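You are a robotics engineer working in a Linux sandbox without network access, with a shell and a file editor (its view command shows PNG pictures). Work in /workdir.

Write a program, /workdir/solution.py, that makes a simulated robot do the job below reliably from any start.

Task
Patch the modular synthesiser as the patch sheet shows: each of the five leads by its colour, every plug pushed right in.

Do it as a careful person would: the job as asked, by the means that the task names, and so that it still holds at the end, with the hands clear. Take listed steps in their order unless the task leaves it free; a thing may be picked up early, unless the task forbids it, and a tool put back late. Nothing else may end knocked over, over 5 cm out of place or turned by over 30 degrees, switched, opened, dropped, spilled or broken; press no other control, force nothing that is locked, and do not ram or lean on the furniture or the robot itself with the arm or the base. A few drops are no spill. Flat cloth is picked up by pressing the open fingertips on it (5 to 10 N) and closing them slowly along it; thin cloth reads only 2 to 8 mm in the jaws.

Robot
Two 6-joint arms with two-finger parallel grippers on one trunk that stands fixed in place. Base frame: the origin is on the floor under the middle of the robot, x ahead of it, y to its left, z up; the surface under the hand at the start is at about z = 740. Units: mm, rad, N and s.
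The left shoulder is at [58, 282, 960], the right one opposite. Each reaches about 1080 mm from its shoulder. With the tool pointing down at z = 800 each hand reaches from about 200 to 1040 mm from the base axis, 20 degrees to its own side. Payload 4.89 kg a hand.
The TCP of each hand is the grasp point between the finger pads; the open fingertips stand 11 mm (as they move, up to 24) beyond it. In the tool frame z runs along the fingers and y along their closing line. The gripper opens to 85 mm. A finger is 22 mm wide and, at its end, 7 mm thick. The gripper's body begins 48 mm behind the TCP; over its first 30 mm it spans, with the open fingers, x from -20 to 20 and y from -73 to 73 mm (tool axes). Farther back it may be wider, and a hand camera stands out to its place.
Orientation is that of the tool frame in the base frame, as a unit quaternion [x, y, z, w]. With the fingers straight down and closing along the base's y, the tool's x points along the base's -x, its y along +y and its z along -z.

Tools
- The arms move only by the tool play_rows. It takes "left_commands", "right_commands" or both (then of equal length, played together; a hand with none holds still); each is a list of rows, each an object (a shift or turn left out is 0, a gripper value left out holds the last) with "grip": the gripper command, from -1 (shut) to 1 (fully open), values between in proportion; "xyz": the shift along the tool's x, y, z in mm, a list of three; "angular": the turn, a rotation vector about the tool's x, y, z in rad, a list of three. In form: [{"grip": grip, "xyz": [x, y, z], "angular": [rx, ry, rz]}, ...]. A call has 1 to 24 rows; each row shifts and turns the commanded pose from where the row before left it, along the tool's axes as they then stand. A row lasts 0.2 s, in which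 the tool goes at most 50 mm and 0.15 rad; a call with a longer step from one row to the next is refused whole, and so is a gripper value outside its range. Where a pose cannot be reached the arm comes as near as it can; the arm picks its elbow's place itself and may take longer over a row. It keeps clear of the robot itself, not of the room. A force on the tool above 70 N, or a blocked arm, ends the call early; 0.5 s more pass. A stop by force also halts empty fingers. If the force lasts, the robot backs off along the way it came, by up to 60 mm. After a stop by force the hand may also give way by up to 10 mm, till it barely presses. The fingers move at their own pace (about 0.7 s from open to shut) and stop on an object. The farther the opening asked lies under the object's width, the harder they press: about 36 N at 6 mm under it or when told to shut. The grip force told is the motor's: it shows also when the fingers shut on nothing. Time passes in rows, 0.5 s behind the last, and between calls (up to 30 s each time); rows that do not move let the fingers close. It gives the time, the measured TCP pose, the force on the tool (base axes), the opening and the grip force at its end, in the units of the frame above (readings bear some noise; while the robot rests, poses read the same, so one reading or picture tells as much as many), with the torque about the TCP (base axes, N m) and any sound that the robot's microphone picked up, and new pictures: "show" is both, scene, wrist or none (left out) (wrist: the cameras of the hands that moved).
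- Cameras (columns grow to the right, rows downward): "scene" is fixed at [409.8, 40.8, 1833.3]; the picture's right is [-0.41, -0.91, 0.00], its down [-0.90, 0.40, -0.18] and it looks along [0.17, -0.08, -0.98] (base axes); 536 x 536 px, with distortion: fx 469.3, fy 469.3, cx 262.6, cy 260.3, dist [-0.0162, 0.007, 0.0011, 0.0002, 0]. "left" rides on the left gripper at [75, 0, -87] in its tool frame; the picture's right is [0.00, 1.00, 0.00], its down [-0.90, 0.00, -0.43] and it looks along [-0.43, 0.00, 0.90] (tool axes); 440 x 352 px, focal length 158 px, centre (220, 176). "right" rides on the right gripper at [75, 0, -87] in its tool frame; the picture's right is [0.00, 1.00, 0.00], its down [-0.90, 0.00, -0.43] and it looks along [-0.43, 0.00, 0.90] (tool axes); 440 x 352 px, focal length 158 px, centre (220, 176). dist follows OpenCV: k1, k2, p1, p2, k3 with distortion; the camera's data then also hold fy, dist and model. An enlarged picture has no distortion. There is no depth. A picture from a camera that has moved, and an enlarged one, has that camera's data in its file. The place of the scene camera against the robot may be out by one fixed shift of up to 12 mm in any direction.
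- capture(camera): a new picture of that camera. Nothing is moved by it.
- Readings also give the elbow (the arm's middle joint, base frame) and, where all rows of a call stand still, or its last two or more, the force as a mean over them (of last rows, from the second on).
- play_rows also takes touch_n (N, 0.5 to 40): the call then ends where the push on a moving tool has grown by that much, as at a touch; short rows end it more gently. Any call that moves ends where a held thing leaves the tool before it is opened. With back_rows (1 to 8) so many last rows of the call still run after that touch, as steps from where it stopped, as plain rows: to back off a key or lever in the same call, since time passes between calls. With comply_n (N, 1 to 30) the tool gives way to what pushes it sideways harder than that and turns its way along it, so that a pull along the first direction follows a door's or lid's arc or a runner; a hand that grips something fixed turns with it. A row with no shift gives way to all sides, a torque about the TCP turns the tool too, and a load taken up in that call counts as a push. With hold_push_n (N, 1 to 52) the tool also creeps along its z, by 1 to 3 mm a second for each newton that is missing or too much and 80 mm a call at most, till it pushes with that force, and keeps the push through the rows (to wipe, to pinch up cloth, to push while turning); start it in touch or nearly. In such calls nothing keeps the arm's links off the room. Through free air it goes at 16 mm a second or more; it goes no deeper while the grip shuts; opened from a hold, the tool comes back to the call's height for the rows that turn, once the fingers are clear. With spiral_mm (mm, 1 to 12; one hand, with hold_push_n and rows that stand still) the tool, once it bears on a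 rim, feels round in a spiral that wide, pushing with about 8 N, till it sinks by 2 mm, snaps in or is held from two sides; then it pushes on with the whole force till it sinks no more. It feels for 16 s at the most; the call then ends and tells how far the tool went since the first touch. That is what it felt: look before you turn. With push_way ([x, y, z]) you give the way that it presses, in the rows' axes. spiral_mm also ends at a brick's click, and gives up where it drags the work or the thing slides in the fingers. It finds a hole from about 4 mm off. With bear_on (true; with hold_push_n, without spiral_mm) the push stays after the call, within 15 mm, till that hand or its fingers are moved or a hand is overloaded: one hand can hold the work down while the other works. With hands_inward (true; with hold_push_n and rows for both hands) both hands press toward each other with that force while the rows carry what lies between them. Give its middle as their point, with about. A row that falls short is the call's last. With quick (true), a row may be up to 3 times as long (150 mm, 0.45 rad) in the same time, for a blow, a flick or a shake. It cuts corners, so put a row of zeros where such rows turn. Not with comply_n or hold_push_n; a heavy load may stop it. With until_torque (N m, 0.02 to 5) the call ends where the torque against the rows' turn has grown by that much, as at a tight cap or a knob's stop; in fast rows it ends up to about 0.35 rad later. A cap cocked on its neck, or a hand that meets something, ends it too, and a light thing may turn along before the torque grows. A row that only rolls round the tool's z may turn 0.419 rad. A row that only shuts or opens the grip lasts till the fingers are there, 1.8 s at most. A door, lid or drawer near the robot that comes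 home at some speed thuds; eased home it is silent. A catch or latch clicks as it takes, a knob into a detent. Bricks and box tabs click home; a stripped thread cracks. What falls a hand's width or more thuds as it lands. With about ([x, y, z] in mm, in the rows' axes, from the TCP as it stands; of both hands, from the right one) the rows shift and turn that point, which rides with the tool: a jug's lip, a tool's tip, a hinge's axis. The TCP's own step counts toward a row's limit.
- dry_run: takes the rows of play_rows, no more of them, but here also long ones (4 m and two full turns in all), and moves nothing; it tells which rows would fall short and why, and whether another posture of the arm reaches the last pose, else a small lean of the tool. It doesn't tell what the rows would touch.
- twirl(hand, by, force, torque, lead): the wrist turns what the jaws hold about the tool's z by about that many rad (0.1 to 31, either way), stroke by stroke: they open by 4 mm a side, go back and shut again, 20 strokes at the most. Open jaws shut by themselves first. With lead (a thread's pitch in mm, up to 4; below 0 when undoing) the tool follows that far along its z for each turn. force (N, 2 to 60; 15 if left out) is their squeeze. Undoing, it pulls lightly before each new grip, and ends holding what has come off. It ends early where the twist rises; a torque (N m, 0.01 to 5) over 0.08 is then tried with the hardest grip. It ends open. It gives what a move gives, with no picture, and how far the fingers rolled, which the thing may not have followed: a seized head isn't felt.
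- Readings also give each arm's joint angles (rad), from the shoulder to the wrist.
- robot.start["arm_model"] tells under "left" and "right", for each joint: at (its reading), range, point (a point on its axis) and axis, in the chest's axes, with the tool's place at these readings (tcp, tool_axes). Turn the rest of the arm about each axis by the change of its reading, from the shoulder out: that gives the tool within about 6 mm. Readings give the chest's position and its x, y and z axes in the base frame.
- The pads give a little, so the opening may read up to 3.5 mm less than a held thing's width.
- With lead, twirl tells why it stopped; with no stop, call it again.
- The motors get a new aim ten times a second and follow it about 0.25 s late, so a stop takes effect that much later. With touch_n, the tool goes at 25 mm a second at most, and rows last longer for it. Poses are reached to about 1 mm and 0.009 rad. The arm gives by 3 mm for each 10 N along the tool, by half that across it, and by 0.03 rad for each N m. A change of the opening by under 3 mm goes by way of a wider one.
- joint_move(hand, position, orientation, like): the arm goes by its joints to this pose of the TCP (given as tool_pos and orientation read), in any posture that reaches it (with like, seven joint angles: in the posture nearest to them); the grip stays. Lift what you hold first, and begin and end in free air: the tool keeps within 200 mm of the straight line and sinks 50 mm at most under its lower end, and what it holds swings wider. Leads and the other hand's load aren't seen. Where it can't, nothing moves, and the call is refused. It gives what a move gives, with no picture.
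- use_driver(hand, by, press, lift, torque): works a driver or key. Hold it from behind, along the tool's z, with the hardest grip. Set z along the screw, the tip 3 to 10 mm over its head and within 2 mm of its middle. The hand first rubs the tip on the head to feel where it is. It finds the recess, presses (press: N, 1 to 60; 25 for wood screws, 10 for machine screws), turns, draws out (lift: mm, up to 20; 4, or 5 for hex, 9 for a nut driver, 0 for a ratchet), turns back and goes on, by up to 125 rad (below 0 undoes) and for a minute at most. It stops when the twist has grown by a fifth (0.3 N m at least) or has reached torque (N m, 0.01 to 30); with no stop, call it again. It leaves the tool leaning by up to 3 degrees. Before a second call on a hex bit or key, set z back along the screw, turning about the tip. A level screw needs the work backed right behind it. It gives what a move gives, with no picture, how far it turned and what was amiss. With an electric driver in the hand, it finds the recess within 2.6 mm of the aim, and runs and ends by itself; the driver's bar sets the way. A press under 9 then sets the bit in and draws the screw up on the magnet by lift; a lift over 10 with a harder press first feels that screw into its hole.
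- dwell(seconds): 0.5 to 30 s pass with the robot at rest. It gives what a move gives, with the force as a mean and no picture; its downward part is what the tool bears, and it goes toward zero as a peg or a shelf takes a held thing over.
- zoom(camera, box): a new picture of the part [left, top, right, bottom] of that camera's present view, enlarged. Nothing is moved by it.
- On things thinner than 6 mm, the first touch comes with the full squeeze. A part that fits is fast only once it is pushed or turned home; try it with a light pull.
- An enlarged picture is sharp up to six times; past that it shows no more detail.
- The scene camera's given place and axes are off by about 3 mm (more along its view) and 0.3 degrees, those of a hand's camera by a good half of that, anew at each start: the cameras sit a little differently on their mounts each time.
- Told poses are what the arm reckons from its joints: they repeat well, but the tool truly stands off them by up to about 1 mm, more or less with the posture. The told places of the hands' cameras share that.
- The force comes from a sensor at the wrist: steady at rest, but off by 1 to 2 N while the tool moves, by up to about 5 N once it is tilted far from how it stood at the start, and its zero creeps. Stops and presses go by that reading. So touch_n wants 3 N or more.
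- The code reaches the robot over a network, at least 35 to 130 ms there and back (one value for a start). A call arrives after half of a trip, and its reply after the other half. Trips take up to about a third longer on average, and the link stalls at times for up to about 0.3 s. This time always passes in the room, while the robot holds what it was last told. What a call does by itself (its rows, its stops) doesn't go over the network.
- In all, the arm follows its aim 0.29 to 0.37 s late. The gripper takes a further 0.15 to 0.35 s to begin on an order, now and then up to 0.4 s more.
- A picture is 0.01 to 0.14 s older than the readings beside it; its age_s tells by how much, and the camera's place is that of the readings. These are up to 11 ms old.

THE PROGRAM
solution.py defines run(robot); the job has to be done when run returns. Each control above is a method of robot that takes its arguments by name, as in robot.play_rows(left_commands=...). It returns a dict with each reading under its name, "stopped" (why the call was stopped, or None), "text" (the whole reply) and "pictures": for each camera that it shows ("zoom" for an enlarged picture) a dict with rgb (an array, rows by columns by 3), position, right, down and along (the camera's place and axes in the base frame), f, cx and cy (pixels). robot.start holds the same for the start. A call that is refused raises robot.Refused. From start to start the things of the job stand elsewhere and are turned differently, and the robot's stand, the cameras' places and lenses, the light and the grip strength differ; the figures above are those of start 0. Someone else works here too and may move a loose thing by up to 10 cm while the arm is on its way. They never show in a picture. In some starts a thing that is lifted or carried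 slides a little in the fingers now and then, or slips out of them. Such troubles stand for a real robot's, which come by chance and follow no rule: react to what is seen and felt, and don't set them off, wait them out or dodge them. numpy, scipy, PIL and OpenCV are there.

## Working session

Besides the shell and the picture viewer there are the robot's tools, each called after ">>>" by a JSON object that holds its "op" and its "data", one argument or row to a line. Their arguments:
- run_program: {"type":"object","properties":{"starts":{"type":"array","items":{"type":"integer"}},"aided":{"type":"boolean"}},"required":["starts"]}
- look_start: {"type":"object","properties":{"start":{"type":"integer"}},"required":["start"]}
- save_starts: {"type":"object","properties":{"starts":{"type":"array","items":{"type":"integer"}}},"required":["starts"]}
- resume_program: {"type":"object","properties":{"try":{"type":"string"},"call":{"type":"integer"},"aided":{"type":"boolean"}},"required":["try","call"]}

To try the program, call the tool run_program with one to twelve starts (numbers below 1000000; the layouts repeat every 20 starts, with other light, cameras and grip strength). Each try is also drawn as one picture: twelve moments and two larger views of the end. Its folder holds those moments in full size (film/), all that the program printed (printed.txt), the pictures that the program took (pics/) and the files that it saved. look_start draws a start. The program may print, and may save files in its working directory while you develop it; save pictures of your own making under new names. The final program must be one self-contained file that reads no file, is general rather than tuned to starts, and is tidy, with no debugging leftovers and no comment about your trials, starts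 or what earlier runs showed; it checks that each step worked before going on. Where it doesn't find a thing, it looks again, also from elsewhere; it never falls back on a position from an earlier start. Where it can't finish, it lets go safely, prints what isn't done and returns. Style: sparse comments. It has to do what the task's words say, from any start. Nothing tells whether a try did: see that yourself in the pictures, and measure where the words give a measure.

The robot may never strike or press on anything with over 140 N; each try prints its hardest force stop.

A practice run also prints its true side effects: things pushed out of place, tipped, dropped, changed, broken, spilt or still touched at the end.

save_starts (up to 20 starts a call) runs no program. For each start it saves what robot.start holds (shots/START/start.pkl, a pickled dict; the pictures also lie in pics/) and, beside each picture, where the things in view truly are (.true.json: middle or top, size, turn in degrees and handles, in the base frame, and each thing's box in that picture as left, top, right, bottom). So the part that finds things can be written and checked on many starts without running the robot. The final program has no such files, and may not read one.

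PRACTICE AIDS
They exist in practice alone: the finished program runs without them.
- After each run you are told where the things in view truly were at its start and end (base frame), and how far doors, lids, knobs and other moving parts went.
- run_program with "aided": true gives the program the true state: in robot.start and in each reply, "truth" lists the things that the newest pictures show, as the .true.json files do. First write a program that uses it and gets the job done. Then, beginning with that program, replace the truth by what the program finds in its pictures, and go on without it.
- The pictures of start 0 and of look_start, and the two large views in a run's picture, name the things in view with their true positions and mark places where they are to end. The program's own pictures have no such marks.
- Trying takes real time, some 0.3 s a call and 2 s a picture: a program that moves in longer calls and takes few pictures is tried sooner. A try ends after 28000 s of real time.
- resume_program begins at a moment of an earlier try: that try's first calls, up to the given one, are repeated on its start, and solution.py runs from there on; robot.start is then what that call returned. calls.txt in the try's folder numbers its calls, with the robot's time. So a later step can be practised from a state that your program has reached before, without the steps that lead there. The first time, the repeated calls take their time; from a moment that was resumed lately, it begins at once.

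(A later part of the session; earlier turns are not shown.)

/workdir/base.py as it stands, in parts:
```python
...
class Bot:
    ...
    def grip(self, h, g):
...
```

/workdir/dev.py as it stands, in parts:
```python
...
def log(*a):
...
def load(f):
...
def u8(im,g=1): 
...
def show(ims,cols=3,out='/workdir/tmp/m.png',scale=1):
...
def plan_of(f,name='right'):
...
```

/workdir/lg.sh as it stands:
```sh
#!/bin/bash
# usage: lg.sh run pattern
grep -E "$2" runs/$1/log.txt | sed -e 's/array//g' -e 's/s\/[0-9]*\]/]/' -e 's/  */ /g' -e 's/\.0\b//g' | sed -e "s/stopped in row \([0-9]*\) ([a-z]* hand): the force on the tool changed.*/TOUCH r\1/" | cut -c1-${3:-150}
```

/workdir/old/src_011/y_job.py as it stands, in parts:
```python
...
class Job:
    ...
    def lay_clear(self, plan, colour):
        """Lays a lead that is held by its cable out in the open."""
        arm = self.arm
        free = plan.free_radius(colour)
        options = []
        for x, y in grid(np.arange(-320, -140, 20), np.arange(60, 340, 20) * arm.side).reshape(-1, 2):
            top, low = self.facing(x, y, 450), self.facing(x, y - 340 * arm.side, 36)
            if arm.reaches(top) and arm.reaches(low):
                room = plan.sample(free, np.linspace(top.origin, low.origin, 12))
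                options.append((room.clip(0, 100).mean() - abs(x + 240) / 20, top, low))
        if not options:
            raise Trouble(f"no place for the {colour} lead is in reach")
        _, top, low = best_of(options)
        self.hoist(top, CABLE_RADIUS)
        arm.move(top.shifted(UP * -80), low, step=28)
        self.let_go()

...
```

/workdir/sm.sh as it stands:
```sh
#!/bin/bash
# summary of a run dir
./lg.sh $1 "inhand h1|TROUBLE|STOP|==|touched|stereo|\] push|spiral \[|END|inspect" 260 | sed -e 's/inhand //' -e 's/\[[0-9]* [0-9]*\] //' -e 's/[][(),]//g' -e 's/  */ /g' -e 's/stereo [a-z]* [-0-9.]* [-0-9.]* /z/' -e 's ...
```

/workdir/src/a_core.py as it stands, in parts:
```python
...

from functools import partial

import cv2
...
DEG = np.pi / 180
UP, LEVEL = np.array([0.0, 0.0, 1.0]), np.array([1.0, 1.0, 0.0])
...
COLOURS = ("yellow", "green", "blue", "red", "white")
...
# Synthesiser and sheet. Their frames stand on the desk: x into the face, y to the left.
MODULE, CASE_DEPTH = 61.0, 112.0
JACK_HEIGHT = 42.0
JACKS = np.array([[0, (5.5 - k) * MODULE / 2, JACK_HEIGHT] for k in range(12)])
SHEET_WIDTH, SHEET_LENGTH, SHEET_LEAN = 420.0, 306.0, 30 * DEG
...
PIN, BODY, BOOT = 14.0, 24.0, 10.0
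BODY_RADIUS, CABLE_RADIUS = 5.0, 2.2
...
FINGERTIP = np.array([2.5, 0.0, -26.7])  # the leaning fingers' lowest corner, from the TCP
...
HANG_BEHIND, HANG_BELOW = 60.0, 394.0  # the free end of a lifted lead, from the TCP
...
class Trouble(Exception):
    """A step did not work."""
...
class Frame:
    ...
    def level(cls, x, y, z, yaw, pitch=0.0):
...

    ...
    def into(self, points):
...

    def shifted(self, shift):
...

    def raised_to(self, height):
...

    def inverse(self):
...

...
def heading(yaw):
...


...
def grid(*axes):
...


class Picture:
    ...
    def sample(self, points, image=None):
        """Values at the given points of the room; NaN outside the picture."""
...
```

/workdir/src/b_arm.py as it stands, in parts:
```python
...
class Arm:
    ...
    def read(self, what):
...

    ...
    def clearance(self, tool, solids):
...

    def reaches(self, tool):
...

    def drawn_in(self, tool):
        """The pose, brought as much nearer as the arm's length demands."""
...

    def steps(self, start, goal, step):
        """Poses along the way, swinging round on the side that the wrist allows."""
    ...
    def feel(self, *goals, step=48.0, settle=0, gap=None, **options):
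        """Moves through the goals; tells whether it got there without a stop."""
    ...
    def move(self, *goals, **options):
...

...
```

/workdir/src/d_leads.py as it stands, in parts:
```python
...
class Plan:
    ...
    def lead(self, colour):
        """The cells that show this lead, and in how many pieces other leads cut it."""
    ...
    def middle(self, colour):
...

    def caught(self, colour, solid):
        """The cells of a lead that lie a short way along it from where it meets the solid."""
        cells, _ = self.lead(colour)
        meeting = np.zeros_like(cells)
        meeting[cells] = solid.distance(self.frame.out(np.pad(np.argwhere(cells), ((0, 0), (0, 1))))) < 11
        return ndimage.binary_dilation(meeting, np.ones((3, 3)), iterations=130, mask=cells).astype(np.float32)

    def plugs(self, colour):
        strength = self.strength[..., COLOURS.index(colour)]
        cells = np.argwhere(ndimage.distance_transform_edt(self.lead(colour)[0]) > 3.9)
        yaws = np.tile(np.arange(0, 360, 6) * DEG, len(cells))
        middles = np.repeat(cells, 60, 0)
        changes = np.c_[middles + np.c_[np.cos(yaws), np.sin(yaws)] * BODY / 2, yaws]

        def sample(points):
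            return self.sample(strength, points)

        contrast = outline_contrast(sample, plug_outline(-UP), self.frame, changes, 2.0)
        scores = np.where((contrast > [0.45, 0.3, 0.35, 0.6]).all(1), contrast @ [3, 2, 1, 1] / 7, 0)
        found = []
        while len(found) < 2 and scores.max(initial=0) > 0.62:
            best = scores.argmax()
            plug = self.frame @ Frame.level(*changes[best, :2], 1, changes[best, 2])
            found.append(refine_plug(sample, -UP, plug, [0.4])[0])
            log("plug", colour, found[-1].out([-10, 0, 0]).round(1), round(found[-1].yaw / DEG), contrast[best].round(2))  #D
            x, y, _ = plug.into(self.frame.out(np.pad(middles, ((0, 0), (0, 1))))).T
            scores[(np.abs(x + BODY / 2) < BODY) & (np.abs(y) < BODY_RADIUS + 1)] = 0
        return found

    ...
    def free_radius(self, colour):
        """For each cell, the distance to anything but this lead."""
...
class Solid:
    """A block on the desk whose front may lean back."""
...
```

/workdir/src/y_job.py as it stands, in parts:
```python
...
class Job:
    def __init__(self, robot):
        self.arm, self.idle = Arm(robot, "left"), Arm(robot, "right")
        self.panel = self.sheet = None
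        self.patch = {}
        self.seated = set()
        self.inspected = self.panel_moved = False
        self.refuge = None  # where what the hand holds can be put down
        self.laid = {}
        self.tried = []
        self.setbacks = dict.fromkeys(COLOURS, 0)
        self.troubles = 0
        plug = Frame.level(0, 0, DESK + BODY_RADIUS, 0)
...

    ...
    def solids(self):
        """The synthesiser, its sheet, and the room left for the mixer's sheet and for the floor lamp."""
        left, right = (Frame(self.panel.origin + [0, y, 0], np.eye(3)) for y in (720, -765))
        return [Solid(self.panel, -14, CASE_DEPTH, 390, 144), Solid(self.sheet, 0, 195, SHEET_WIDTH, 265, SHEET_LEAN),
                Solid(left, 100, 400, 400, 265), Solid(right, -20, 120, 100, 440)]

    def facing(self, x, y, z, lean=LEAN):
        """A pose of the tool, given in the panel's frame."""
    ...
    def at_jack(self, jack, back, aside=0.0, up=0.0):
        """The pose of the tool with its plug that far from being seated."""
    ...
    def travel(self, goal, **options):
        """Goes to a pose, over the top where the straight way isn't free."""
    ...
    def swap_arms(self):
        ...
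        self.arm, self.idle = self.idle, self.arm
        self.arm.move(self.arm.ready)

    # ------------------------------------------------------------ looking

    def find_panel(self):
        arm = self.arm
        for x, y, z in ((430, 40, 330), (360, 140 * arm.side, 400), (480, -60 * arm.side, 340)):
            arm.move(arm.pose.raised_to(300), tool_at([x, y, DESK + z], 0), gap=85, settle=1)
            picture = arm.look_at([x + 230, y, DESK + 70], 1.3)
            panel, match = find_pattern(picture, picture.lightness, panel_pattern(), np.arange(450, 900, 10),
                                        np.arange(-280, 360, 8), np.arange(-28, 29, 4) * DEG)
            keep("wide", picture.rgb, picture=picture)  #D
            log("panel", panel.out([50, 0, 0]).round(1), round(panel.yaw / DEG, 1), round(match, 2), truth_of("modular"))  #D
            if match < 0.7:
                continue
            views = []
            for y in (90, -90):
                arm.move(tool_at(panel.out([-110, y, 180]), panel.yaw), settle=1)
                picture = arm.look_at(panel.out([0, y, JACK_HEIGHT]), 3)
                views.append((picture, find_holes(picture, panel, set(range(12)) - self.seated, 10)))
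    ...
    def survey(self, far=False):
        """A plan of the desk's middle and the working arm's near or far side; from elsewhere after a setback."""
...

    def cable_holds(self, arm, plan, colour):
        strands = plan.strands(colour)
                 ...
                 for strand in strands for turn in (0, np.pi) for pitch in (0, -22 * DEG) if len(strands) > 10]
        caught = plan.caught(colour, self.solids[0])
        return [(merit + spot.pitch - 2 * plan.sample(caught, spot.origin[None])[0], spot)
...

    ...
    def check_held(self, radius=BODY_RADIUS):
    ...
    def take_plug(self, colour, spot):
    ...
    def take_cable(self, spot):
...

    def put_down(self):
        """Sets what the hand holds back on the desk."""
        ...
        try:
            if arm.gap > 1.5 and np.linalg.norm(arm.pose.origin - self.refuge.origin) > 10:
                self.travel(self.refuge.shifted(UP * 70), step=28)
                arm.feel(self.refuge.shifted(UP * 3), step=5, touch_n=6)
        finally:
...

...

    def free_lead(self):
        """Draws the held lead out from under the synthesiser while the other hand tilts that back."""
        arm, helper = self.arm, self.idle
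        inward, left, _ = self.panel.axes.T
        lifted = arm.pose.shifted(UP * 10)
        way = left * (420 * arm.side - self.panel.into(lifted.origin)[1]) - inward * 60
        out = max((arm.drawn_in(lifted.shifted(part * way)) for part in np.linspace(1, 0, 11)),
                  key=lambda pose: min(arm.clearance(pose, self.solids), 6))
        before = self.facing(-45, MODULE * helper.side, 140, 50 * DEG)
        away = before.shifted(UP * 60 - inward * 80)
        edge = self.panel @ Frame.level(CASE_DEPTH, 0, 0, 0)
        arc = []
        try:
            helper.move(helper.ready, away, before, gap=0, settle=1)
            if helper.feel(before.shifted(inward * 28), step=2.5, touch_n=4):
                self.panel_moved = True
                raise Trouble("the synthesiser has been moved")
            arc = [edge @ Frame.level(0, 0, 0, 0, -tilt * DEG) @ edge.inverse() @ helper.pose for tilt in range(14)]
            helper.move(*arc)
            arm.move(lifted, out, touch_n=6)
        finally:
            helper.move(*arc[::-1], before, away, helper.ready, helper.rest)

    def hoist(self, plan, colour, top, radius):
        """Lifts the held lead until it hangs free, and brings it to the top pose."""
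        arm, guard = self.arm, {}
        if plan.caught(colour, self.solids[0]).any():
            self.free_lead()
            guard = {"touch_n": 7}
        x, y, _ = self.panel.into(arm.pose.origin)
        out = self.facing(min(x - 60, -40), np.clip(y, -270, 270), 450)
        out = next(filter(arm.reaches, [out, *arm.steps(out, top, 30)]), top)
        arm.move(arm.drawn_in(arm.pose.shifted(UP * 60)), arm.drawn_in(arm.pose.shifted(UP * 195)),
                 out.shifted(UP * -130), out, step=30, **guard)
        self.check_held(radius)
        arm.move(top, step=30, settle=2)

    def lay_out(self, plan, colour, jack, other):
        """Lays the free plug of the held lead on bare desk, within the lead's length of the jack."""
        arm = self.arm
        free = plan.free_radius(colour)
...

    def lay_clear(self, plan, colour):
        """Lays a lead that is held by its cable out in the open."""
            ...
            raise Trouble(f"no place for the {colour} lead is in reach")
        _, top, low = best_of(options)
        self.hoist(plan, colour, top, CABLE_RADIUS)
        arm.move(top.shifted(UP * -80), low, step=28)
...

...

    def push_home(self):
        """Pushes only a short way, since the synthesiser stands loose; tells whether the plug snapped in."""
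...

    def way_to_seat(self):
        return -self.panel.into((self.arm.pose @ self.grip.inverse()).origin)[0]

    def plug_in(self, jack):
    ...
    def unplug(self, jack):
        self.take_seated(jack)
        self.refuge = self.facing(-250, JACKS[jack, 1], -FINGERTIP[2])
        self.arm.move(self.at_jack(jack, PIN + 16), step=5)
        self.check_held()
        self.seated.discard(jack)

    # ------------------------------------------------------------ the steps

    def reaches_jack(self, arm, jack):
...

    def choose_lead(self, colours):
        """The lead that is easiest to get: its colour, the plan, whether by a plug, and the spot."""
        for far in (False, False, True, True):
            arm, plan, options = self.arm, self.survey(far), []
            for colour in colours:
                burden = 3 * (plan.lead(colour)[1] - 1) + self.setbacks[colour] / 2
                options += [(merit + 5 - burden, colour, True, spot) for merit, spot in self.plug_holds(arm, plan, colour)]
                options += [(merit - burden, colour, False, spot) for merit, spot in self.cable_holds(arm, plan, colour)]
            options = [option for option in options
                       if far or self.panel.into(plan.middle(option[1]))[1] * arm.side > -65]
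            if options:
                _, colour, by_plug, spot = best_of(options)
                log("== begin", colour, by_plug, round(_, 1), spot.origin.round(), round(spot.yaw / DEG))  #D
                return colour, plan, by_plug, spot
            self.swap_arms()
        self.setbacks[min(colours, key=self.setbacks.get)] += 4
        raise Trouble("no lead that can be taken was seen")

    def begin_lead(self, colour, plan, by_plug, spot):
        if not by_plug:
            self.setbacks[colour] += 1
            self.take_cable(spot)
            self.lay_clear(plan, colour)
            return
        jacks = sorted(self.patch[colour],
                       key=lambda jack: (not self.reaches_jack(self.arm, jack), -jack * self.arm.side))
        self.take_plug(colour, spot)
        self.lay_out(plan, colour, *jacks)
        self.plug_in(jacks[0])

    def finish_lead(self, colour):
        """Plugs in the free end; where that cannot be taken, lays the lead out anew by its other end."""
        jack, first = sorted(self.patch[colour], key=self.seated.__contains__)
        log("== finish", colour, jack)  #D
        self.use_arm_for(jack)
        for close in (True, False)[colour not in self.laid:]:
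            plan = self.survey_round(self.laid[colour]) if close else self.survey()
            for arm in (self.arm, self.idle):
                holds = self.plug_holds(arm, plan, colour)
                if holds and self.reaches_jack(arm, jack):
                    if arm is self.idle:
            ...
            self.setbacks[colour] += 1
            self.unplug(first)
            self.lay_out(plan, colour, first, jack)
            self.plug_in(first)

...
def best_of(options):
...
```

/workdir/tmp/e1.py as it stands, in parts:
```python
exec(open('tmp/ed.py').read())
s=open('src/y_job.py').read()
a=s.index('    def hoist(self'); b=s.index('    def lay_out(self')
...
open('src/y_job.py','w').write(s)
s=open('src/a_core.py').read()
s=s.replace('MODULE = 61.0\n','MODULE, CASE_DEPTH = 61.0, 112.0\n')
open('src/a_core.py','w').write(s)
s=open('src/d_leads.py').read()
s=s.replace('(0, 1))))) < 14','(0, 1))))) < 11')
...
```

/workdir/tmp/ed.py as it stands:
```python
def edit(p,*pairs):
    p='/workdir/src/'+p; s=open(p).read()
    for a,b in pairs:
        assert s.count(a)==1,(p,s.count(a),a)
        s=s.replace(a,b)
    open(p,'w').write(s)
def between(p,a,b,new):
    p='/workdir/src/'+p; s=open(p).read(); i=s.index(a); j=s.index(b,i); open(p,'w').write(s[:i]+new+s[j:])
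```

```bash
cd /workdir && cat > tmp/e2.py <<'E'
exec(open('tmp/ed.py').read())
edit('a_core.py',('from functools import partial\n','from contextlib import contextmanager\nfrom functools import partial\n'),
 ('MODULE, CASE_DEPTH = 61.0, 112.0\n','CASE_WIDTH, CASE_DEPTH, CASE_HEIGHT = 390.0, 112.0, 144.0\nMODULE = 61.0\n'))
edit('y_job.py',('''[Solid(self.panel, -14, CASE_DEPTH, 390, 144), Solid(self.sheet, 0, 195, SHEET_WIDTH, 265, SHEET_LEAN),
''','''[Solid(self.panel, -14, CASE_DEPTH, CASE_WIDTH, CASE_HEIGHT),
                Solid(self.sheet, 0, 195, SHEET_WIDTH, 265, SHEET_LEAN),
'''),
('''        self.arm.move(self.arm.ready)

''','''        self.arm.move(self.arm.ready)

    @contextmanager
    def touch_case(self, *path):
        """The idle hand follows the path, feeling for the case on its last leg, and goes back afterwards."""
        helper, back = self.idle, []
        try:
            for pose in path[:-1]:
                back.insert(0, helper.pose)
                helper.move(pose, gap=0)
            back.insert(0, helper.pose)
            if helper.feel(path[-1], step=2.5, touch_n=4):
                self.panel_moved = True
                raise Trouble("the synthesiser has been moved")
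            yield helper
        finally:
            helper.move(*back)

'''),
('''            if arm.gap > 1.5 and np.linalg.norm(arm.pose.origin - self.refuge.origin) > 10:
                self.travel(self.refuge.shifted(UP * 70), step=28)
''','''            offset = arm.pose.origin - self.refuge.origin
            if arm.gap > 1.5 and np.linalg.norm(offset) > 10:
                self.travel(self.refuge.shifted(UP * min(offset[2], 70)), step=28)
'''),
('''        self.arm.move(self.at_jack(jack, PIN + 16), step=5)
        self.check_held()
        self.seated.discard(jack)
''','''        self.arm.move(self.at_jack(jack, PIN + 16), step=5)
        self.check_held()
        self.seated.discard(jack)
        self.arm.move(self.at_jack(jack, 60, 0, 60), step=25)
'''),
('        self.laid = {}\n','        self.laid = {}\n        self.cleared = None\n'),
)
between('y_job.py','    def free_lead(self','    def lay_clear(self','''    def free_lead(self):
        """Draws the held lead out from under the case while the other hand tilts that back."""
        arm, inward = self.arm, self.panel.axes[:, 0]
        path = [arm.pose.shifted(UP * 14)]
        for _ in range(10):
            poses = [arm.drawn_in(path[-1].shifted(28 * heading(self.panel.yaw + turn * DEG * arm.side)))
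                     for turn in (110, 145, 180)]
            path.append(max(poses, key=lambda pose: min(arm.clearance(pose, self.solids),
                                                        420 - abs(self.panel.into(pose.origin)[1]), 6)))
        before = self.facing(-45, -MODULE * arm.side, CASE_HEIGHT - 4, 50 * DEG)
        edge = self.panel @ Frame.level(CASE_DEPTH, 0, 0, 0)
        with self.touch_case(self.idle.ready, before.shifted(UP * 60 - inward * 80), before,
                             before.shifted(inward * 28)) as helper:
            arc = [edge @ Frame.level(0, 0, 0, 0, -tilt * DEG) @ edge.inverse() @ helper.pose for tilt in range(14)]
            helper.move(*arc)
            free = arm.feel(*path, touch_n=6)
            self.refuge = arm.pose.shifted(UP * -14)
            helper.move(*arc[::-1])
        if not (free and arm.feel(arm.drawn_in(arm.pose.raised_to(300)), touch_n=6)):
            raise Trouble("the lead is still caught")

    def hoist(self, top, radius):
        """Lifts the held lead until it hangs free, and brings it to the top pose."""
        arm = self.arm
        x, y, _ = self.panel.into(arm.pose.origin)
        out = self.facing(min(x - 60, -40), np.clip(y, -270, 270), 450)
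        out = next(filter(arm.reaches, [out, *arm.steps(out, top, 30)]), top)
        arm.move(*(arm.drawn_in(arm.pose.raised_to(height)) for height in (85, 220)), out.shifted(UP * -130), out, step=30)
        self.check_held(radius)
        arm.move(top, step=30, settle=2)

    def layings(self, arm, jack):
        """The arm's ways to lay a lead's free plug within the lead's length of the jack."""
        found = []
        for x, aside in grid(np.arange(-300, -180, 20), np.arange(-260, 261, 20)).reshape(-1, 2):
            way, y = np.sign(aside), JACKS[jack, 1] + aside
            path = [self.facing(x + HANG_BEHIND, y, 450),
                    self.facing(x + HANG_BEHIND, y - way * 200, HANG_BELOW - 190),
                    self.facing(-250, y - way * 200, -FINGERTIP[2])]
            if abs(aside) >= 140 and np.hypot(x, aside) < 350 and all(map(arm.reaches, path)):
                found.append((x, aside, path))
        return found if self.reaches_jack(arm, jack) else []

    def lay_out(self, plan, colour, jack, other):
        """Lays the free plug of the held lead on bare desk."""
        free = plan.free_radius(colour)
        options = []
        for x, aside, path in self.layings(self.arm, jack):
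            place = self.panel.out([x + 15, JACKS[jack, 1] + aside - np.sign(aside) * 55, 0])
            merit = (min(plan.sample(free, place[None])[0], 85) + 25 * (aside * (jack - other) > 0)
                     - abs(x + 250) / 8 - abs(abs(aside) - 220) / 8)
            options.append((merit, place, *path))
        if not options:
            raise Trouble(f"no place for the {colour} lead is in reach")
        _, self.laid[colour], top, low, refuge = best_of(options)
        self.hoist(top, BODY_RADIUS)
        self.refuge = refuge
        self.arm.move(top.shifted(UP * (HANG_BELOW - 450)), low, step=22)
        log("lay", round(_), self.laid[colour].round())  #D
        self.check_held()

''')
edit('y_job.py',('self.hoist(plan, colour, top, CABLE_RADIUS)','self.hoist(top, CABLE_RADIUS)'))
E
python3 tmp/e2.py; cat > tmp/v3.py <<'E'
exec(open('dev.py').read())
import json
st=pickle.load(open('/workdir/shots/0/start.pkl','rb'))
class R: start=st
job=Job(R)
seen={}
for r in sorted(glob.glob('runs/01[1-9]_start*'))[::-1]:
    n=int(r.split('start')[1])%20
    fs=sorted(glob.glob(r+'/k*_plan.pkl'))
    if n in seen or not fs: continue
    seen[n]=load(fs[0])
for n in sorted(seen):
    job.panel=seen[n]['panel']; t=time.time()
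    print(n,job.panel.origin[:2].round(),round(job.panel.yaw/DEG),*[[len(job.layings(a,j)) for j in range(10)] for a in (job.arm,job.idle)],round(time.time()-t,1))
pickle.dump({n:[(f.origin,f.axes) for f in d['solids'][:2]] for n,d in seen.items()},open('tmp/panels.pkl','wb'))
E
python3 tmp/v3.py
```

```text
0 [734.  29.] 6 [64, 64, 64, 64, 64, 63, 60, 55, 49, 40] [27, 39, 49, 55, 60, 63, 64, 64, 64, 64] 0.4
1 [725. 126.] 7 [37, 56, 64, 64, 64, 64, 64, 64, 63, 60] [2, 9, 14, 27, 39, 49, 55, 60, 63, 64] 0.4
2 [682.  30.] 2 [47, 64, 64, 64, 64, 64, 64, 62, 57, 52] [9, 21, 33, 46, 54, 60, 64, 64, 64, 64] 0.4
3 [584. 121.] 10 [0, 8, 17, 37, 45, 57, 54, 53, 52, 52] [0, 2, 5, 14, 26, 32, 32, 33, 38, 45] 0.4
4 [667.  73.] 11 [37, 56, 64, 64, 64, 64, 64, 62, 57, 52] [9, 15, 29, 38, 43, 50, 57, 64, 64, 64] 0.4
5 [695.  71.] -2 [37, 47, 64, 64, 64, 64, 64, 64, 64, 62] [2, 5, 14, 22, 41, 49, 57, 62, 64, 64] 0.4
6 [596.  22.] 3 [17, 37, 41, 53, 46, 44, 41, 41, 38, 31] [5, 14, 20, 32, 33, 36, 42, 49, 59, 56] 0.4
7 [588. -14.] -1 [27, 31, 43, 41, 38, 34, 33, 31, 29, 18] [5, 14, 26, 33, 36, 39, 46, 54, 54, 47] 0.3
8 [655.  24.] -1 [37, 47, 64, 64, 63, 61, 57, 55, 52, 48] [5, 10, 25, 36, 48, 54, 60, 63, 64, 64] 0.4
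9 [728.  80.] -1 [64, 64, 64, 64, 64, 64, 64, 64, 64, 62] [5, 14, 20, 33, 38, 46, 53, 58, 62, 64] 0.4
10 [595. -23.] 6 [41, 46, 48, 47, 46, 46, 43, 33, 25, 12] [20, 32, 32, 33, 38, 45, 55, 54, 47, 27] 0.4
11 [677.  20.] 0 [47, 64, 64, 64, 64, 64, 62, 61, 57, 52] [9, 16, 34, 47, 54, 60, 64, 64, 64, 64] 0.4
12 [674.  80.] 0 [17, 37, 47, 64, 64, 64, 64, 63, 62, 61] [0, 2, 9, 16, 35, 46, 54, 60, 64, 64] 0.4
13 [590.  82.] 0 [0, 0, 8, 27, 32, 43, 43, 39, 35, 34] [0, 0, 2, 9, 14, 26, 33, 35, 39, 45] 0.3
14 [751. 124.] -1 [64, 64, 64, 64, 64, 64, 64, 64, 64, 64] [0, 9, 20, 26, 32, 34, 40, 48, 55, 59] 0.4
15 [644. -31.] 0 [56, 64, 62, 58, 55, 53, 51, 48, 43, 27] [24, 34, 44, 50, 55, 61, 64, 64, 64, 56] 0.4
16 [744.  75.] -2 [64, 64, 64, 64, 64, 64, 64, 64, 64, 61] [14, 20, 32, 32, 36, 44, 51, 57, 61, 64] 0.4
17 [700. -18.] -4 [64, 64, 64, 64, 64, 64, 63, 59, 54, 48] [20, 38, 46, 53, 59, 63, 64, 64, 64, 64] 0.4
18 [694.  40.] -2 [47, 64, 64, 64, 64, 64, 64, 64, 61, 57] [5, 14, 22, 41, 49, 56, 61, 64, 64, 64] 0.4
19 [714.  74.] 0 [56, 64, 64, 64, 64, 64, 64, 64, 64, 61] [5, 9, 20, 28, 43, 51, 57, 61, 64, 64] 0.4
```

```bash
cd /workdir && cat > tmp/e3.py <<'E'
exec(open('tmp/ed.py').read())
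edit('y_job.py',('''            way, y = np.sign(aside), JACKS[jack, 1] + aside
            path = [self.facing(x + HANG_BEHIND, y, 450),
                    self.facing(x + HANG_BEHIND, y - way * 200, HANG_BELOW - 190),
                    self.facing(-250, y - way * 200, -FINGERTIP[2])]
''','''            y = JACKS[jack, 1] + aside
            path = [self.facing(x + HANG_BEHIND, y, 450),
                    self.facing(x + HANG_BEHIND, y - np.sign(aside) * 200, HANG_BELOW - 190)]
'''),
('top, low, refuge = best_of','top, low = best_of'),
('        self.refuge = refuge\n','        self.choose_refuge(low)\n'),
('        self.refuge = self.facing(-250, JACKS[jack, 1], -FINGERTIP[2])\n','        self.choose_refuge(self.arm.pose)\n'),
('''    def put_down(self):''','''    def choose_refuge(self, near):
        y = self.panel.into(near.origin)[1]
        poses = [self.facing(x, part * y, -FINGERTIP[2]) for part in (1, 0.5, 0) for x in (-250, -200)]
        self.refuge = max(poses, key=self.arm.reaches)

    def put_down(self):'''))
E
python3 tmp/e3.py; python3 tmp/v3.py; ./lg.sh 011_start13 "==|lay " 80 | tr '\n' ' '; ./lg.sh 012_start3 "==|lay " 80| tr '\n' ' '
```

```text
0 [734.  29.] 6 [64, 64, 64, 64, 64, 63, 60, 55, 49, 40] [33, 39, 49, 55, 60, 63, 64, 64, 64, 64] 0.3
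1 [725. 126.] 7 [64, 64, 64, 64, 64, 64, 64, 64, 63, 60] [32, 32, 32, 33, 39, 49, 55, 60, 63, 64] 0.3
2 [682.  30.] 2 [64, 64, 64, 64, 64, 64, 64, 62, 57, 52] [32, 33, 39, 46, 54, 60, 64, 64, 64, 64] 0.3
3 [584. 121.] 10 [41, 56, 62, 64, 61, 57, 54, 53, 52, 52] [24, 30, 32, 32, 32, 32, 32, 33, 38, 45] 0.3
4 [667.  73.] 11 [64, 64, 64, 64, 64, 64, 64, 62, 57, 52] [32, 33, 35, 38, 43, 50, 57, 64, 64, 64] 0.3
5 [695.  71.] -2 [64, 64, 64, 64, 64, 64, 64, 64, 64, 62] [32, 32, 32, 34, 41, 49, 57, 62, 64, 64] 0.3
6 [596.  22.] 3 [62, 64, 57, 53, 46, 44, 41, 41, 38, 36] [32, 32, 32, 32, 33, 36, 42, 49, 59, 64] 0.2
7 [588. -14.] -1 [64, 56, 50, 41, 38, 34, 33, 31, 29, 25] [32, 32, 32, 33, 36, 39, 46, 54, 62, 64] 0.2
8 [655.  24.] -1 [64, 64, 64, 64, 63, 61, 57, 55, 52, 48] [32, 33, 37, 42, 48, 54, 60, 63, 64, 64] 0.3
9 [728.  80.] -1 [64, 64, 64, 64, 64, 64, 64, 64, 64, 62] [32, 32, 32, 33, 38, 46, 53, 58, 62, 64] 0.3
10 [595. -23.] 6 [57, 52, 48, 47, 46, 46, 43, 38, 33, 29] [32, 32, 32, 33, 38, 45, 55, 62, 64, 64] 0.2
11 [677.  20.] 0 [64, 64, 64, 64, 64, 64, 62, 61, 57, 52] [32, 34, 40, 47, 54, 60, 64, 64, 64, 64] 0.3
12 [674.  80.] 0 [64, 64, 64, 64, 64, 64, 64, 63, 62, 61] [32, 32, 32, 34, 41, 46, 54, 60, 64, 64] 0.3
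13 [590.  82.] 0 [50, 57, 61, 64, 57, 50, 43, 39, 35, 34] [26, 30, 32, 32, 32, 32, 33, 35, 39, 45] 0.2
14 [751. 124.] -1 [64, 64, 64, 64, 64, 64, 64, 64, 64, 64] [0, 32, 32, 32, 32, 34, 40, 48, 55, 59] 0.2
15 [644. -31.] 0 [64, 64, 62, 58, 55, 53, 51, 48, 43, 39] [36, 40, 44, 50, 55, 61, 64, 64, 64, 64] 0.3
16 [744.  75.] -2 [64, 64, 64, 64, 64, 64, 64, 64, 64, 61] [32, 32, 32, 32, 36, 44, 51, 57, 61, 64] 0.3
17 [700. -18.] -4 [64, 64, 64, 64, 64, 64, 63, 59, 54, 48] [32, 38, 46, 53, 59, 63, 64, 64, 64, 64] 0.3
18 [694.  40.] -2 [64, 64, 64, 64, 64, 64, 64, 64, 61, 57] [32, 32, 34, 41, 49, 56, 61, 64, 64, 64] 0.3
19 [714.  74.] 0 [64, 64, 64, 64, 64, 64, 64, 64, 64, 61] [32, 32, 32, 34, 43, 51, 57, 61, 64, 64] 0.3
[27 17] == begin green True 8.4 [570. 442. 745.] 38 [38 41] lay 91 [331. 300. 740.] [48 54] == finish green 1 [84 88] == begin red True 7.3 [751. 341. 745.] -26 [95 111] lay 94 [332. 259. 740.] [106 126] == finish red 5 [116 138] == finish red 5 [154 180] == begin yellow False 0.3 [ 490. -118. 744.] -3 [178 213] == begin yellow False 2.9 [300. 74. 744.] -14 [202 244] == begin yellow True 3.8 [409. 4. 745.] 78 [213 270] lay 84 [332. 301. 741.] [223 283] == finish yellow 0 [273 324] == begin white True 8.5 [ 642. -219. 745.] 15 [284 348] lay 94 [ 328. -151. 741.] [295 364] == finish white 9 [331 396] == begin blue True 8.4 [ 542. -310. 745.] 19 [342 420] lay 94 [328. -29. 741.] [352 433] == finish blue 8 [27 17] == begin green True 8.2 [598. 472. 740.] -30 [40 40] lay 94 [286. 307. 741.] [51 53] == finish green 1 [90 85] == begin red True 7.8 [609. 405. 740.] -13 [103 109] lay 94 [297. 248. 741.] [114 122] == finish red 5 [169 166] == begin yellow True 5.5 [ 716. -172. 740.] 19 [182 191] lay 86 [321. 114. 741.] [193 204] == finish yellow 2 [211 209] == unplug yellow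 0 [223 233] lay 85 [331. 52. 741.] [234 246] == finish yellow 2 [273 279] == begin blue True 5.3 [ 611. -287. 740.] -35 [286 302] lay 92 [367. -35. 741.] [297 314] == finish blue 8 [336 346] == begin white True 8.1 [ 621. -188. 740.] 34 [351 354] == begin white True 7.5 [ 596. -170. 740.] 29 [364 376] lay 94 [ 368. -158. 741.] [375 388] == finish white 9 
```

```bash
cd /workdir && cat > tmp/e4.py <<'E'
exec(open('tmp/ed.py').read())
between('y_job.py','    def layings(self','    def lay_clear(self','''    def lay_out(self, plan, colour, jack, other):
        """Lays the free plug of the held lead on bare desk, within the lead's length of the jack."""
        arm = self.arm
        free = plan.free_radius(colour)
        options = []
        for x, aside in grid(np.arange(-300, -180, 20), np.arange(-260, 261, 20)).reshape(-1, 2):
            way, y = np.sign(aside), JACKS[jack, 1] + aside
            top = self.facing(x + HANG_BEHIND, y, 450)
            low = self.facing(x + HANG_BEHIND, y - way * 200, HANG_BELOW - 190)
            if abs(aside) >= 140 and np.hypot(x, aside) < 350 and arm.reaches(top) and arm.reaches(low):
                place = self.panel.out([x + 15, y - way * 55, 0])
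                merit = (min(plan.sample(free, place[None])[0], 85) + 25 * (way == np.sign(jack - other))
                         - abs(x + 250) / 8 - abs(abs(aside) - 220) / 8)
                options.append((merit, place, top, low))
        if not options:
            raise Trouble(f"no place for the {colour} lead is in reach")
        _, self.laid[colour], top, low = best_of(options)
        self.hoist(top, BODY_RADIUS)
        self.choose_refuge(low)
        arm.move(top.shifted(UP * (HANG_BELOW - 450)), low, step=22)
        log("lay", round(_), self.laid[colour].round())  #D
        self.check_held()

''')
between('y_job.py','    def push_home(self','    def way_to_seat(self','''    def push(self, depth):
        """Pushes the plug on by that much; tells whether it has snapped in."""
        arm, inward = self.arm, self.panel.axes[:, 0]
        arm.move(arm.pose.shifted(inward * depth), step=4.5)
        log("push", depth, self.panel.into((arm.pose @ self.grip.inverse()).origin).round(1), arm.force, arm.heard)  #D
        arm.move(arm.pose.shifted(inward * -2))
        return "snap" in arm.heard

    def push_home(self):
        """Pushes gently, since the case stands loose, and harder only while the other hand holds it down."""
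        if self.push(8.5) or self.push(4.5):
            return True
        side = self.idle.side
        y = np.clip(self.panel.into(self.arm.pose.origin)[1] + 200 * side, -165, 165)
        above = self.facing(70, y, CASE_HEIGHT + 45, 0)
        with self.touch_case(self.facing(40, y + 150 * side, 290, 0), above, above.shifted(UP * -30)) as helper:
            helper.move(helper.pose.shifted(UP * -10), step=4)
            return self.push(4.5) or self.push(4.5)

''')
between('y_job.py','    def choose_lead(self','    def finish_lead(self','''    def choose_lead(self, colours):
        """The lead that is easiest to get: its colour, the plan, the arm, whether by a plug, and the spot."""
        for far in (False, False, True, True):
            plan, options = self.survey(far), []
            seen = [colour for colour in colours if plan.lead(colour)[1] and (
                far or colour == self.cleared or self.panel.into(plan.middle(colour))[1] * self.arm.side > -65)]
            for colour, arm in product(seen, (self.arm, self.idle)):
                across = max(-JACKS[self.patch[colour], 1].mean() * arm.side, 0)
                burden = (3 * (plan.lead(colour)[1] - 1) + self.setbacks[colour] / 2 + across / 50 + (arm is self.idle)
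                          + 3 * ((colour, arm) == self.failed) - 4 * (colour == self.cleared))
                options += [(merit + 5 * by_plug - burden, colour, plan, arm, by_plug, spot)
                            for by_plug, holds in ((True, self.plug_holds), (False, self.cable_holds))
                            for merit, spot in holds(arm, plan, colour)]
            if options:
                _ = best_of(options); log("== begin", _[1], _[3].name, _[4], round(_[0], 1), _[5].origin.round(), round(_[5].yaw / DEG))  #D
                return best_of(options)[1:]
            self.swap_arms()
        self.setbacks[min(colours, key=self.setbacks.get)] += 4
        raise Trouble("no lead that can be taken was seen")

    def begin_lead(self, colour, plan, arm, by_plug, spot):
        """Plugs in one end; a lead that can only be taken by its cable is laid out in the open instead."""
        if arm is self.idle:
            self.swap_arms()
        if by_plug:
            self.take_plug(colour, spot)
        else:
            self.take_cable(spot)
        if self.caught(arm, plan, colour).any():
            self.free_lead()
        if by_plug:
            jacks = sorted(self.patch[colour], key=lambda jack: (not self.reaches_jack(arm, jack), -jack * arm.side))
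            self.lay_out(plan, colour, *jacks)
            self.plug_in(jacks[0])
        else:
            self.lay_clear(plan, colour)
            self.setbacks[colour] += 1
            self.cleared = colour

''')
edit('y_job.py',('        self.cleared = None\n','        self.cleared = self.failed = None\n'),
('''            self.setbacks[colour] += 1
            raise
''','''            self.setbacks[colour] += 1
            self.failed = colour, self.arm
            raise
'''),
('''    def cable_holds(self, arm, plan, colour):''','''    def caught(self, arm, plan, colour):
        """The part of a lead next to where it runs under the case at the arm's end."""
        end = self.panel @ Frame.level(0, (CASE_WIDTH / 2 - 20) * arm.side, 0, 0)
        return plan.part_at(colour, Solid(end, -14, CASE_DEPTH, 40, CASE_HEIGHT))

    def cable_holds(self, arm, plan, colour):'''),
('caught = plan.caught(colour, self.solids[0])','caught = self.caught(arm, plan, colour)'))
edit('d_leads.py',('def caught(self','def part_at(self'))
edit('a_core.py',('from functools import partial\n','from functools import partial\nfrom itertools import product\n'))
E
python3 tmp/e4.py; cat > tmp/v4.py <<'E'
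exec(open('dev.py').read())
st=pickle.load(open('/workdir/shots/0/start.pkl','rb'))
class R: start=st
seen=set()
for r in sorted(glob.glob('runs/01[1259]_start*'))[::-1]:
    n=int(r.split('start')[1])%20
    if n in seen: continue
    seen.add(n); out=[]
    for name,cols in (('left',COLOURS),('right',('yellow','blue','white'))):
        for f in sorted(glob.glob(r+'/k*_plan.pkl')):
            d=pickle.load(open(f,'rb'))
            if d['high'][1]-d['low'][1]>700 and (d['high'][1]>400)==(name=='left'): break
        else: continue
        plan,d=plan_of(f,name)
        job=Job(R); job.panel,job.sheet=d['solids'][:2]; job.patch=dict(yellow=[0,2],green=[1,4],blue=[3,8],red=[5,6],white=[7,9])
        if name=='right': job.arm,job.idle=job.idle,job.arm
        job.survey=lambda far: plan
        t=time.time(); c,_,a,bp,s=job.choose_lead(cols); out+=[c,a.name,bp,round(time.time()-t,1),[c for c in cols if job.caught(job.arm,plan,c).any()]]
        if name=='right':
            job.swap_arms=lambda:0
            c,_,a,bp,s=job.choose_lead(['yellow']); out+=['| Y',a.name,bp]
    print(n,*out)
E
python3 tmp/v4.py
```

```text
11 green left True 1.8 ['red'] blue right True 0.8 ['white'] | Y left False
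9 green left True 1.3 ['red'] blue right True 1.1 [] | Y left True
19 green left True 1.6 [] blue right True 0.8 [] | Y left False
16 green left True 1.7 [] white right True 0.8 ['blue'] | Y left False
14 green left True 2.0 [] blue right True 0.8 [] | Y left False
8 green left True 1.4 [] white right True 0.8 [] | Y left False
5 green left True 1.5 ['red'] blue right True 1.1 [] | Y left False
0 red left True 1.9 [] blue right True 0.8 [] | Y left False
18 green left True 1.5 [] blue right True 0.9 [] | Y left False
17 green left True 1.1 [] white right True 1.4 [] | Y right True
15 green left True 1.6 [] blue right True 1.3 [] | Y left True
12 green left True 2.1 [] blue right True 0.9 ['white'] | Y left False
7 green left True 1.1 [] white right True 1.3 [] | Y left False
2 green left True 1.9 [] blue right True 1.3 [] | Y left True
3 green left True 1.1 [] blue right True 1.1 [] | Y left True
10 green left True 1.3 [] yellow left False 1.3 ['blue'] | Y left False
6 green left True 1.0 [] white right True 1.2 [] | Y left True
4 green left True 1.8 [] blue right True 1.3 [] | Y left False
13 green left True 1.5 [] white right True 0.9 [] | Y left False
1 green left True 1.6 [] blue right True 0.8 [] | Y left False
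```

```bash
cd /workdir && cat > tmp/v5.py <<'E'
exec(open('dev.py').read())
ims=[]
for r in ['019_start51','019_start36','015_start32','012_start10','019_start39','019_start20']:
    for f in sorted(glob.glob('runs/'+r+'/k*_plan.pkl')):
        d=pickle.load(open(f,'rb'))
        if d['high'][1]-d['low'][1]>700 and d['high'][1]<400: break
    plan,d=plan_of(f,'right')
    x0,y0=(np.array([-260,-500])-d['low']).astype(int)
    im=u8(plan.rgb[x0:x0+480,y0:y0+480]); im=(im*(110/im.mean())).clip(0,255).astype(np.uint8)
    cv2.putText(im,r[9:],(5,25),0,1,(0,255,255),2); ims.append(im)
show(ims,3,scale=0.8)
E
python3 tmp/v5.py; for r in 51 36; do ./sm.sh 019_start$r 150 | cut -c1-150; done
```

```text
== begin green True 8.3 556. 339. 740. -22 | z744.6 pitch 0.2 0.3 -0.1 0.4 0 0 | h1 0.6 0.1 -0.4 0 90 | touched 4 5.4  | push -0.7 F-8.2 snap | 
== finish green 1 | z745.2 pitch 0.4 1.1 1.9 -0.1 0 0 | h1 1.4 0.2 -0.1 2 90 | touched 1 6.1  | push -1. F-9. snap | 
== begin red False -1.5 605. 188. 744. -17 | 
== begin red True 7.5 466. 186. 740. 78 | z745.1 pitch 0.2 0.4 1.2 -0.1 -1 0 | h1 0.7 0.1 -0.6 0 90 | touched 6 5  | push -0.4 F-7.9 snap | 
== finish red 5 | z745. pitch 0.3 1. 1.5 0. 0 0 | h1 0.5 0.2 0.1 1 90 | touched 5 5.6  | push -0.7 F-7.7 snap | 
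== begin yellow True 5 615. -77. 740. -2 | z744.9 pitch 0 -0.2 -0.5 0.1 -1 0 | h1 -0.1 0. -0.4 0 90 | touched 2 5.1  | push -0.3 F-7.5 snap | 
== finish yellow 0 | z745.4 pitch 0.7 1.3 1.3 -0.3 1 0 | h1 1.2 1. -0.5 3 90 | touched 0 6.5  | push -2.2 F-7.7 snap | 
== begin blue True 8.4 797. -362. 740. -25 | z745.1 pitch 0.2 1.3 1.3 -0. 0 0 | h1 1.1 0.3 1. 0 90 | touched 3 5  | push -0.3 F-9.6 snap | 
== finish blue 8 | z745.7 pitch -9.3 0.9 0.8 -1.2 0 -10 | h1 1.6 0.8 0.8 0 90 | touched 8 6  | push -1.8 F-10.2 snap | 
== begin white True 4.5 809. -270. 740. -16 | z745. pitch -0.3 1. 0.4 -0. 0 0 | h1 1.8 0.4 1.6 0 91 | touched 7 4.6  | push -0.5 F-8.4 snap | 
== finish white 9 | z745.3 pitch -2.1 0.5 1.7 -0.6 2 0 | h1 1.5 0.8 1.2 11 92 | touched 9 13.7  | spiral -4.8 -0.4 -3.4  | push -0. F-10.8 snap | insp
END 'y' 0.6 2 -0.2 'y' 0.7 -0 -0.2 'g' 0.6 1 -0.2 'g' 1.5 4 -0.2 'b' 0.6 3 -0.2 'r' 1.5 6 -0.2 'r' 0.5 5 -0.2 | 


== begin green True 8.2 793. 391. 740. 29 | z745.4 pitch 0.6 0.8 -0.2 -0.2 0 0 | h1 1.3 0.5 -0.3 0 90 | touched 4 4.5  | push -0. F-8.7 snap | 
== finish green 1 | z745.1 pitch 0.1 1.1 -0.4 -0.1 0 0 | h1 2.2 -0.5 0.2 1 90 | touched 1 4.7  | push -0.2 F-9.1 snap | 
== begin red True 8.4 686. 323. 740. -25 | z745.3 pitch -0.5 0.9 -0. -0.4 0 0 | h1 1.6 -0.3 0.3 -1 91 | touched 6 5  | push -0.5 F-7.4 snap | 
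== finish red 5 | z745.8 pitch 0.5 1.4 0.4 -0.7 1 0 | h1 1. 0.5 0.6 1 90 | touched 5 5.2  | push -0.3 F-10.3 snap | 
== begin yellow True 2.3 640. -100. 740. 11 | z744.7 pitch -0.4 0.5 -0.3 0.2 0 0 | h1 0. 0.4 0.8 0 91 | touched 2 4.3  | push 0.2 F-8.5 snap | 
== finish yellow 0 | z746.4 pitch 1 2.4 0. -1.2 0 0 | h1 2.5 0.7 -0.2 0 89 | touched 0 5.6  | push -1.2 F-8.3 snap | 
== begin white True 8.6 671. -274. 740. 0 | z746.9 pitch 0.2 4. -0.2 -1.9 0 0 | h1 2.8 0.3 0.3 1 90 | touched 7 6.3  | push -1.2 F-8.4 snap | 
== finish white 9 | z745.4 pitch -3.7 0.1 1.2 -1. 0 0 | h1 1.5 0.2 0.5 1 94 | touched 9 4.9  | push -0.3 F-8.8 snap | 
== begin blue True 4.1 858. -209. 740. -20 | z745.3 pitch -1 2.1 0.5 -0.5 0 0 | h1 2. 0.5 0.9 -1 91 | touched 3 5.7  | push -0.7 F-8.6 snap | 
== finish blue 8 | z746.3 pitch -0.8 -0. 0.9 -1.4 0 0 | h1 0.6 -0.1 1. 1 92 | touched 8 3.8  | push 0.3 F-9.1 snap | inspect {0: 0.4 1: 0.3 2: 0.4 3: 
END 'y' 1.2 2 -0.3 'y' 1.7 -0 -0.3 'b' 1.7 8 -0.3 'b' 1.5 3 -0.3 'r' 2 5 -0.3 'r' 1.2 6 -0.3 'w' 0.9 9 -0.3 'w' 1.4 7 -0.3 | 
```

View /workdir/tmp/m.png

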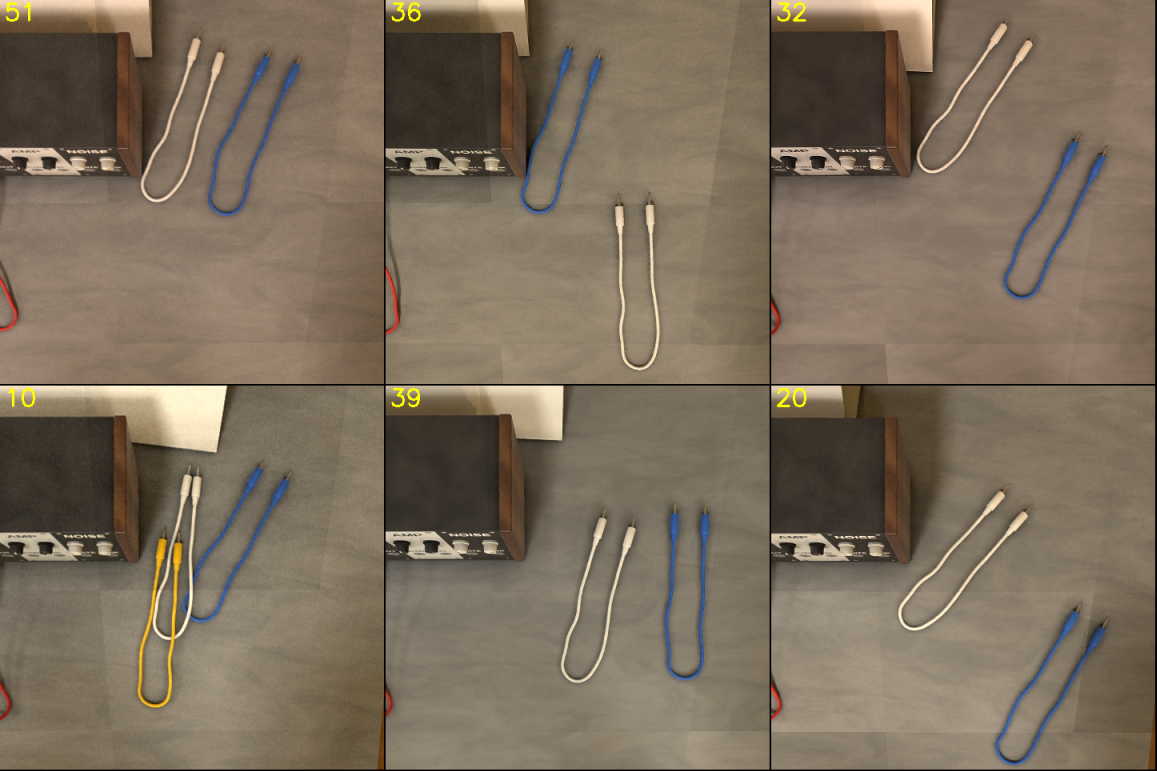

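```bash
cd /workdir && cat > tmp/e5.py <<'E'
exec(open('tmp/ed.py').read())
between('d_leads.py','    def part_at(self','    def plugs(self','''    def part_at(self, colour, solid):
        """The cells of a lead that lie a short way along it from where it meets the solid."""
        cells, _ = self.lead(colour)
        distance = np.zeros(cells.shape)
        distance[cells] = solid.distance(self.frame.out(np.pad(np.argwhere(cells), ((0, 0), (0, 1)))))
        part = ndimage.binary_dilation(cells & (distance < 10), np.ones((3, 3)), iterations=130, mask=cells)
        return np.float32(part & (distance[part] > 30).any())

''')
between('y_job.py','        if not (free and arm.feel(','    def lay_out(self','''        if not free:
            raise Trouble("the lead is still caught")

    def hoist(self, **options):
        """Lifts the held lead until it hangs free."""
        arm = self.arm
        x, y, _ = self.panel.into(arm.pose.origin)
        top, middle = self.facing(min(x - 60, -40), np.clip(y, -270, 270), 450), self.facing(-160, 60 * arm.side, 450)
        top = max([top, *arm.steps(top, middle, 30)], key=arm.reaches)
        rising = [arm.drawn_in(arm.pose.raised_to(height)) for height in (85, 220)]
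        arm.move(*rising, top.shifted(UP * -130), top, step=30, **options)

''')
edit('y_job.py',('''        self.hoist(top, BODY_RADIUS)
''','''        self.check_held()
        arm.move(top, step=30, settle=2)
'''),('''        self.hoist(top, CABLE_RADIUS)
''','''        self.check_held(CABLE_RADIUS)
        arm.move(top, step=30, settle=2)
'''),('''            self.free_lead()
''','''            self.free_lead()
            self.hoist(touch_n=7)
        else:
            self.hoist()
'''),('''            self.unplug(first)
''','''            self.unplug(first)
            self.hoist()
'''))
E
python3 tmp/e5.py; python3 tmp/v4.py | grep -E "\['"; cat > tmp/hold_tail.py <<'E'

_push = Job.push
_n = [0]
def push(self, depth):
    _n[0] = 0 if depth > 8 else _n[0] + 1
    return _push(self, depth if _n[0] != 1 else 3) and _n[0] == 3
Job.push = push
E
cat src/*.py tmp/hold_tail.py > solution.py
```

```text
11 green left True 1.6 ['red'] blue right True 0.7 ['white'] | Y left False
9 green left True 1.2 ['red'] blue right True 1.1 [] | Y left True
16 green left True 1.6 [] white right True 0.8 ['blue'] | Y left False
5 green left True 1.5 ['red'] blue right True 1.1 [] | Y left False
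12 green left True 1.8 [] blue right True 0.8 ['white'] | Y left False
```

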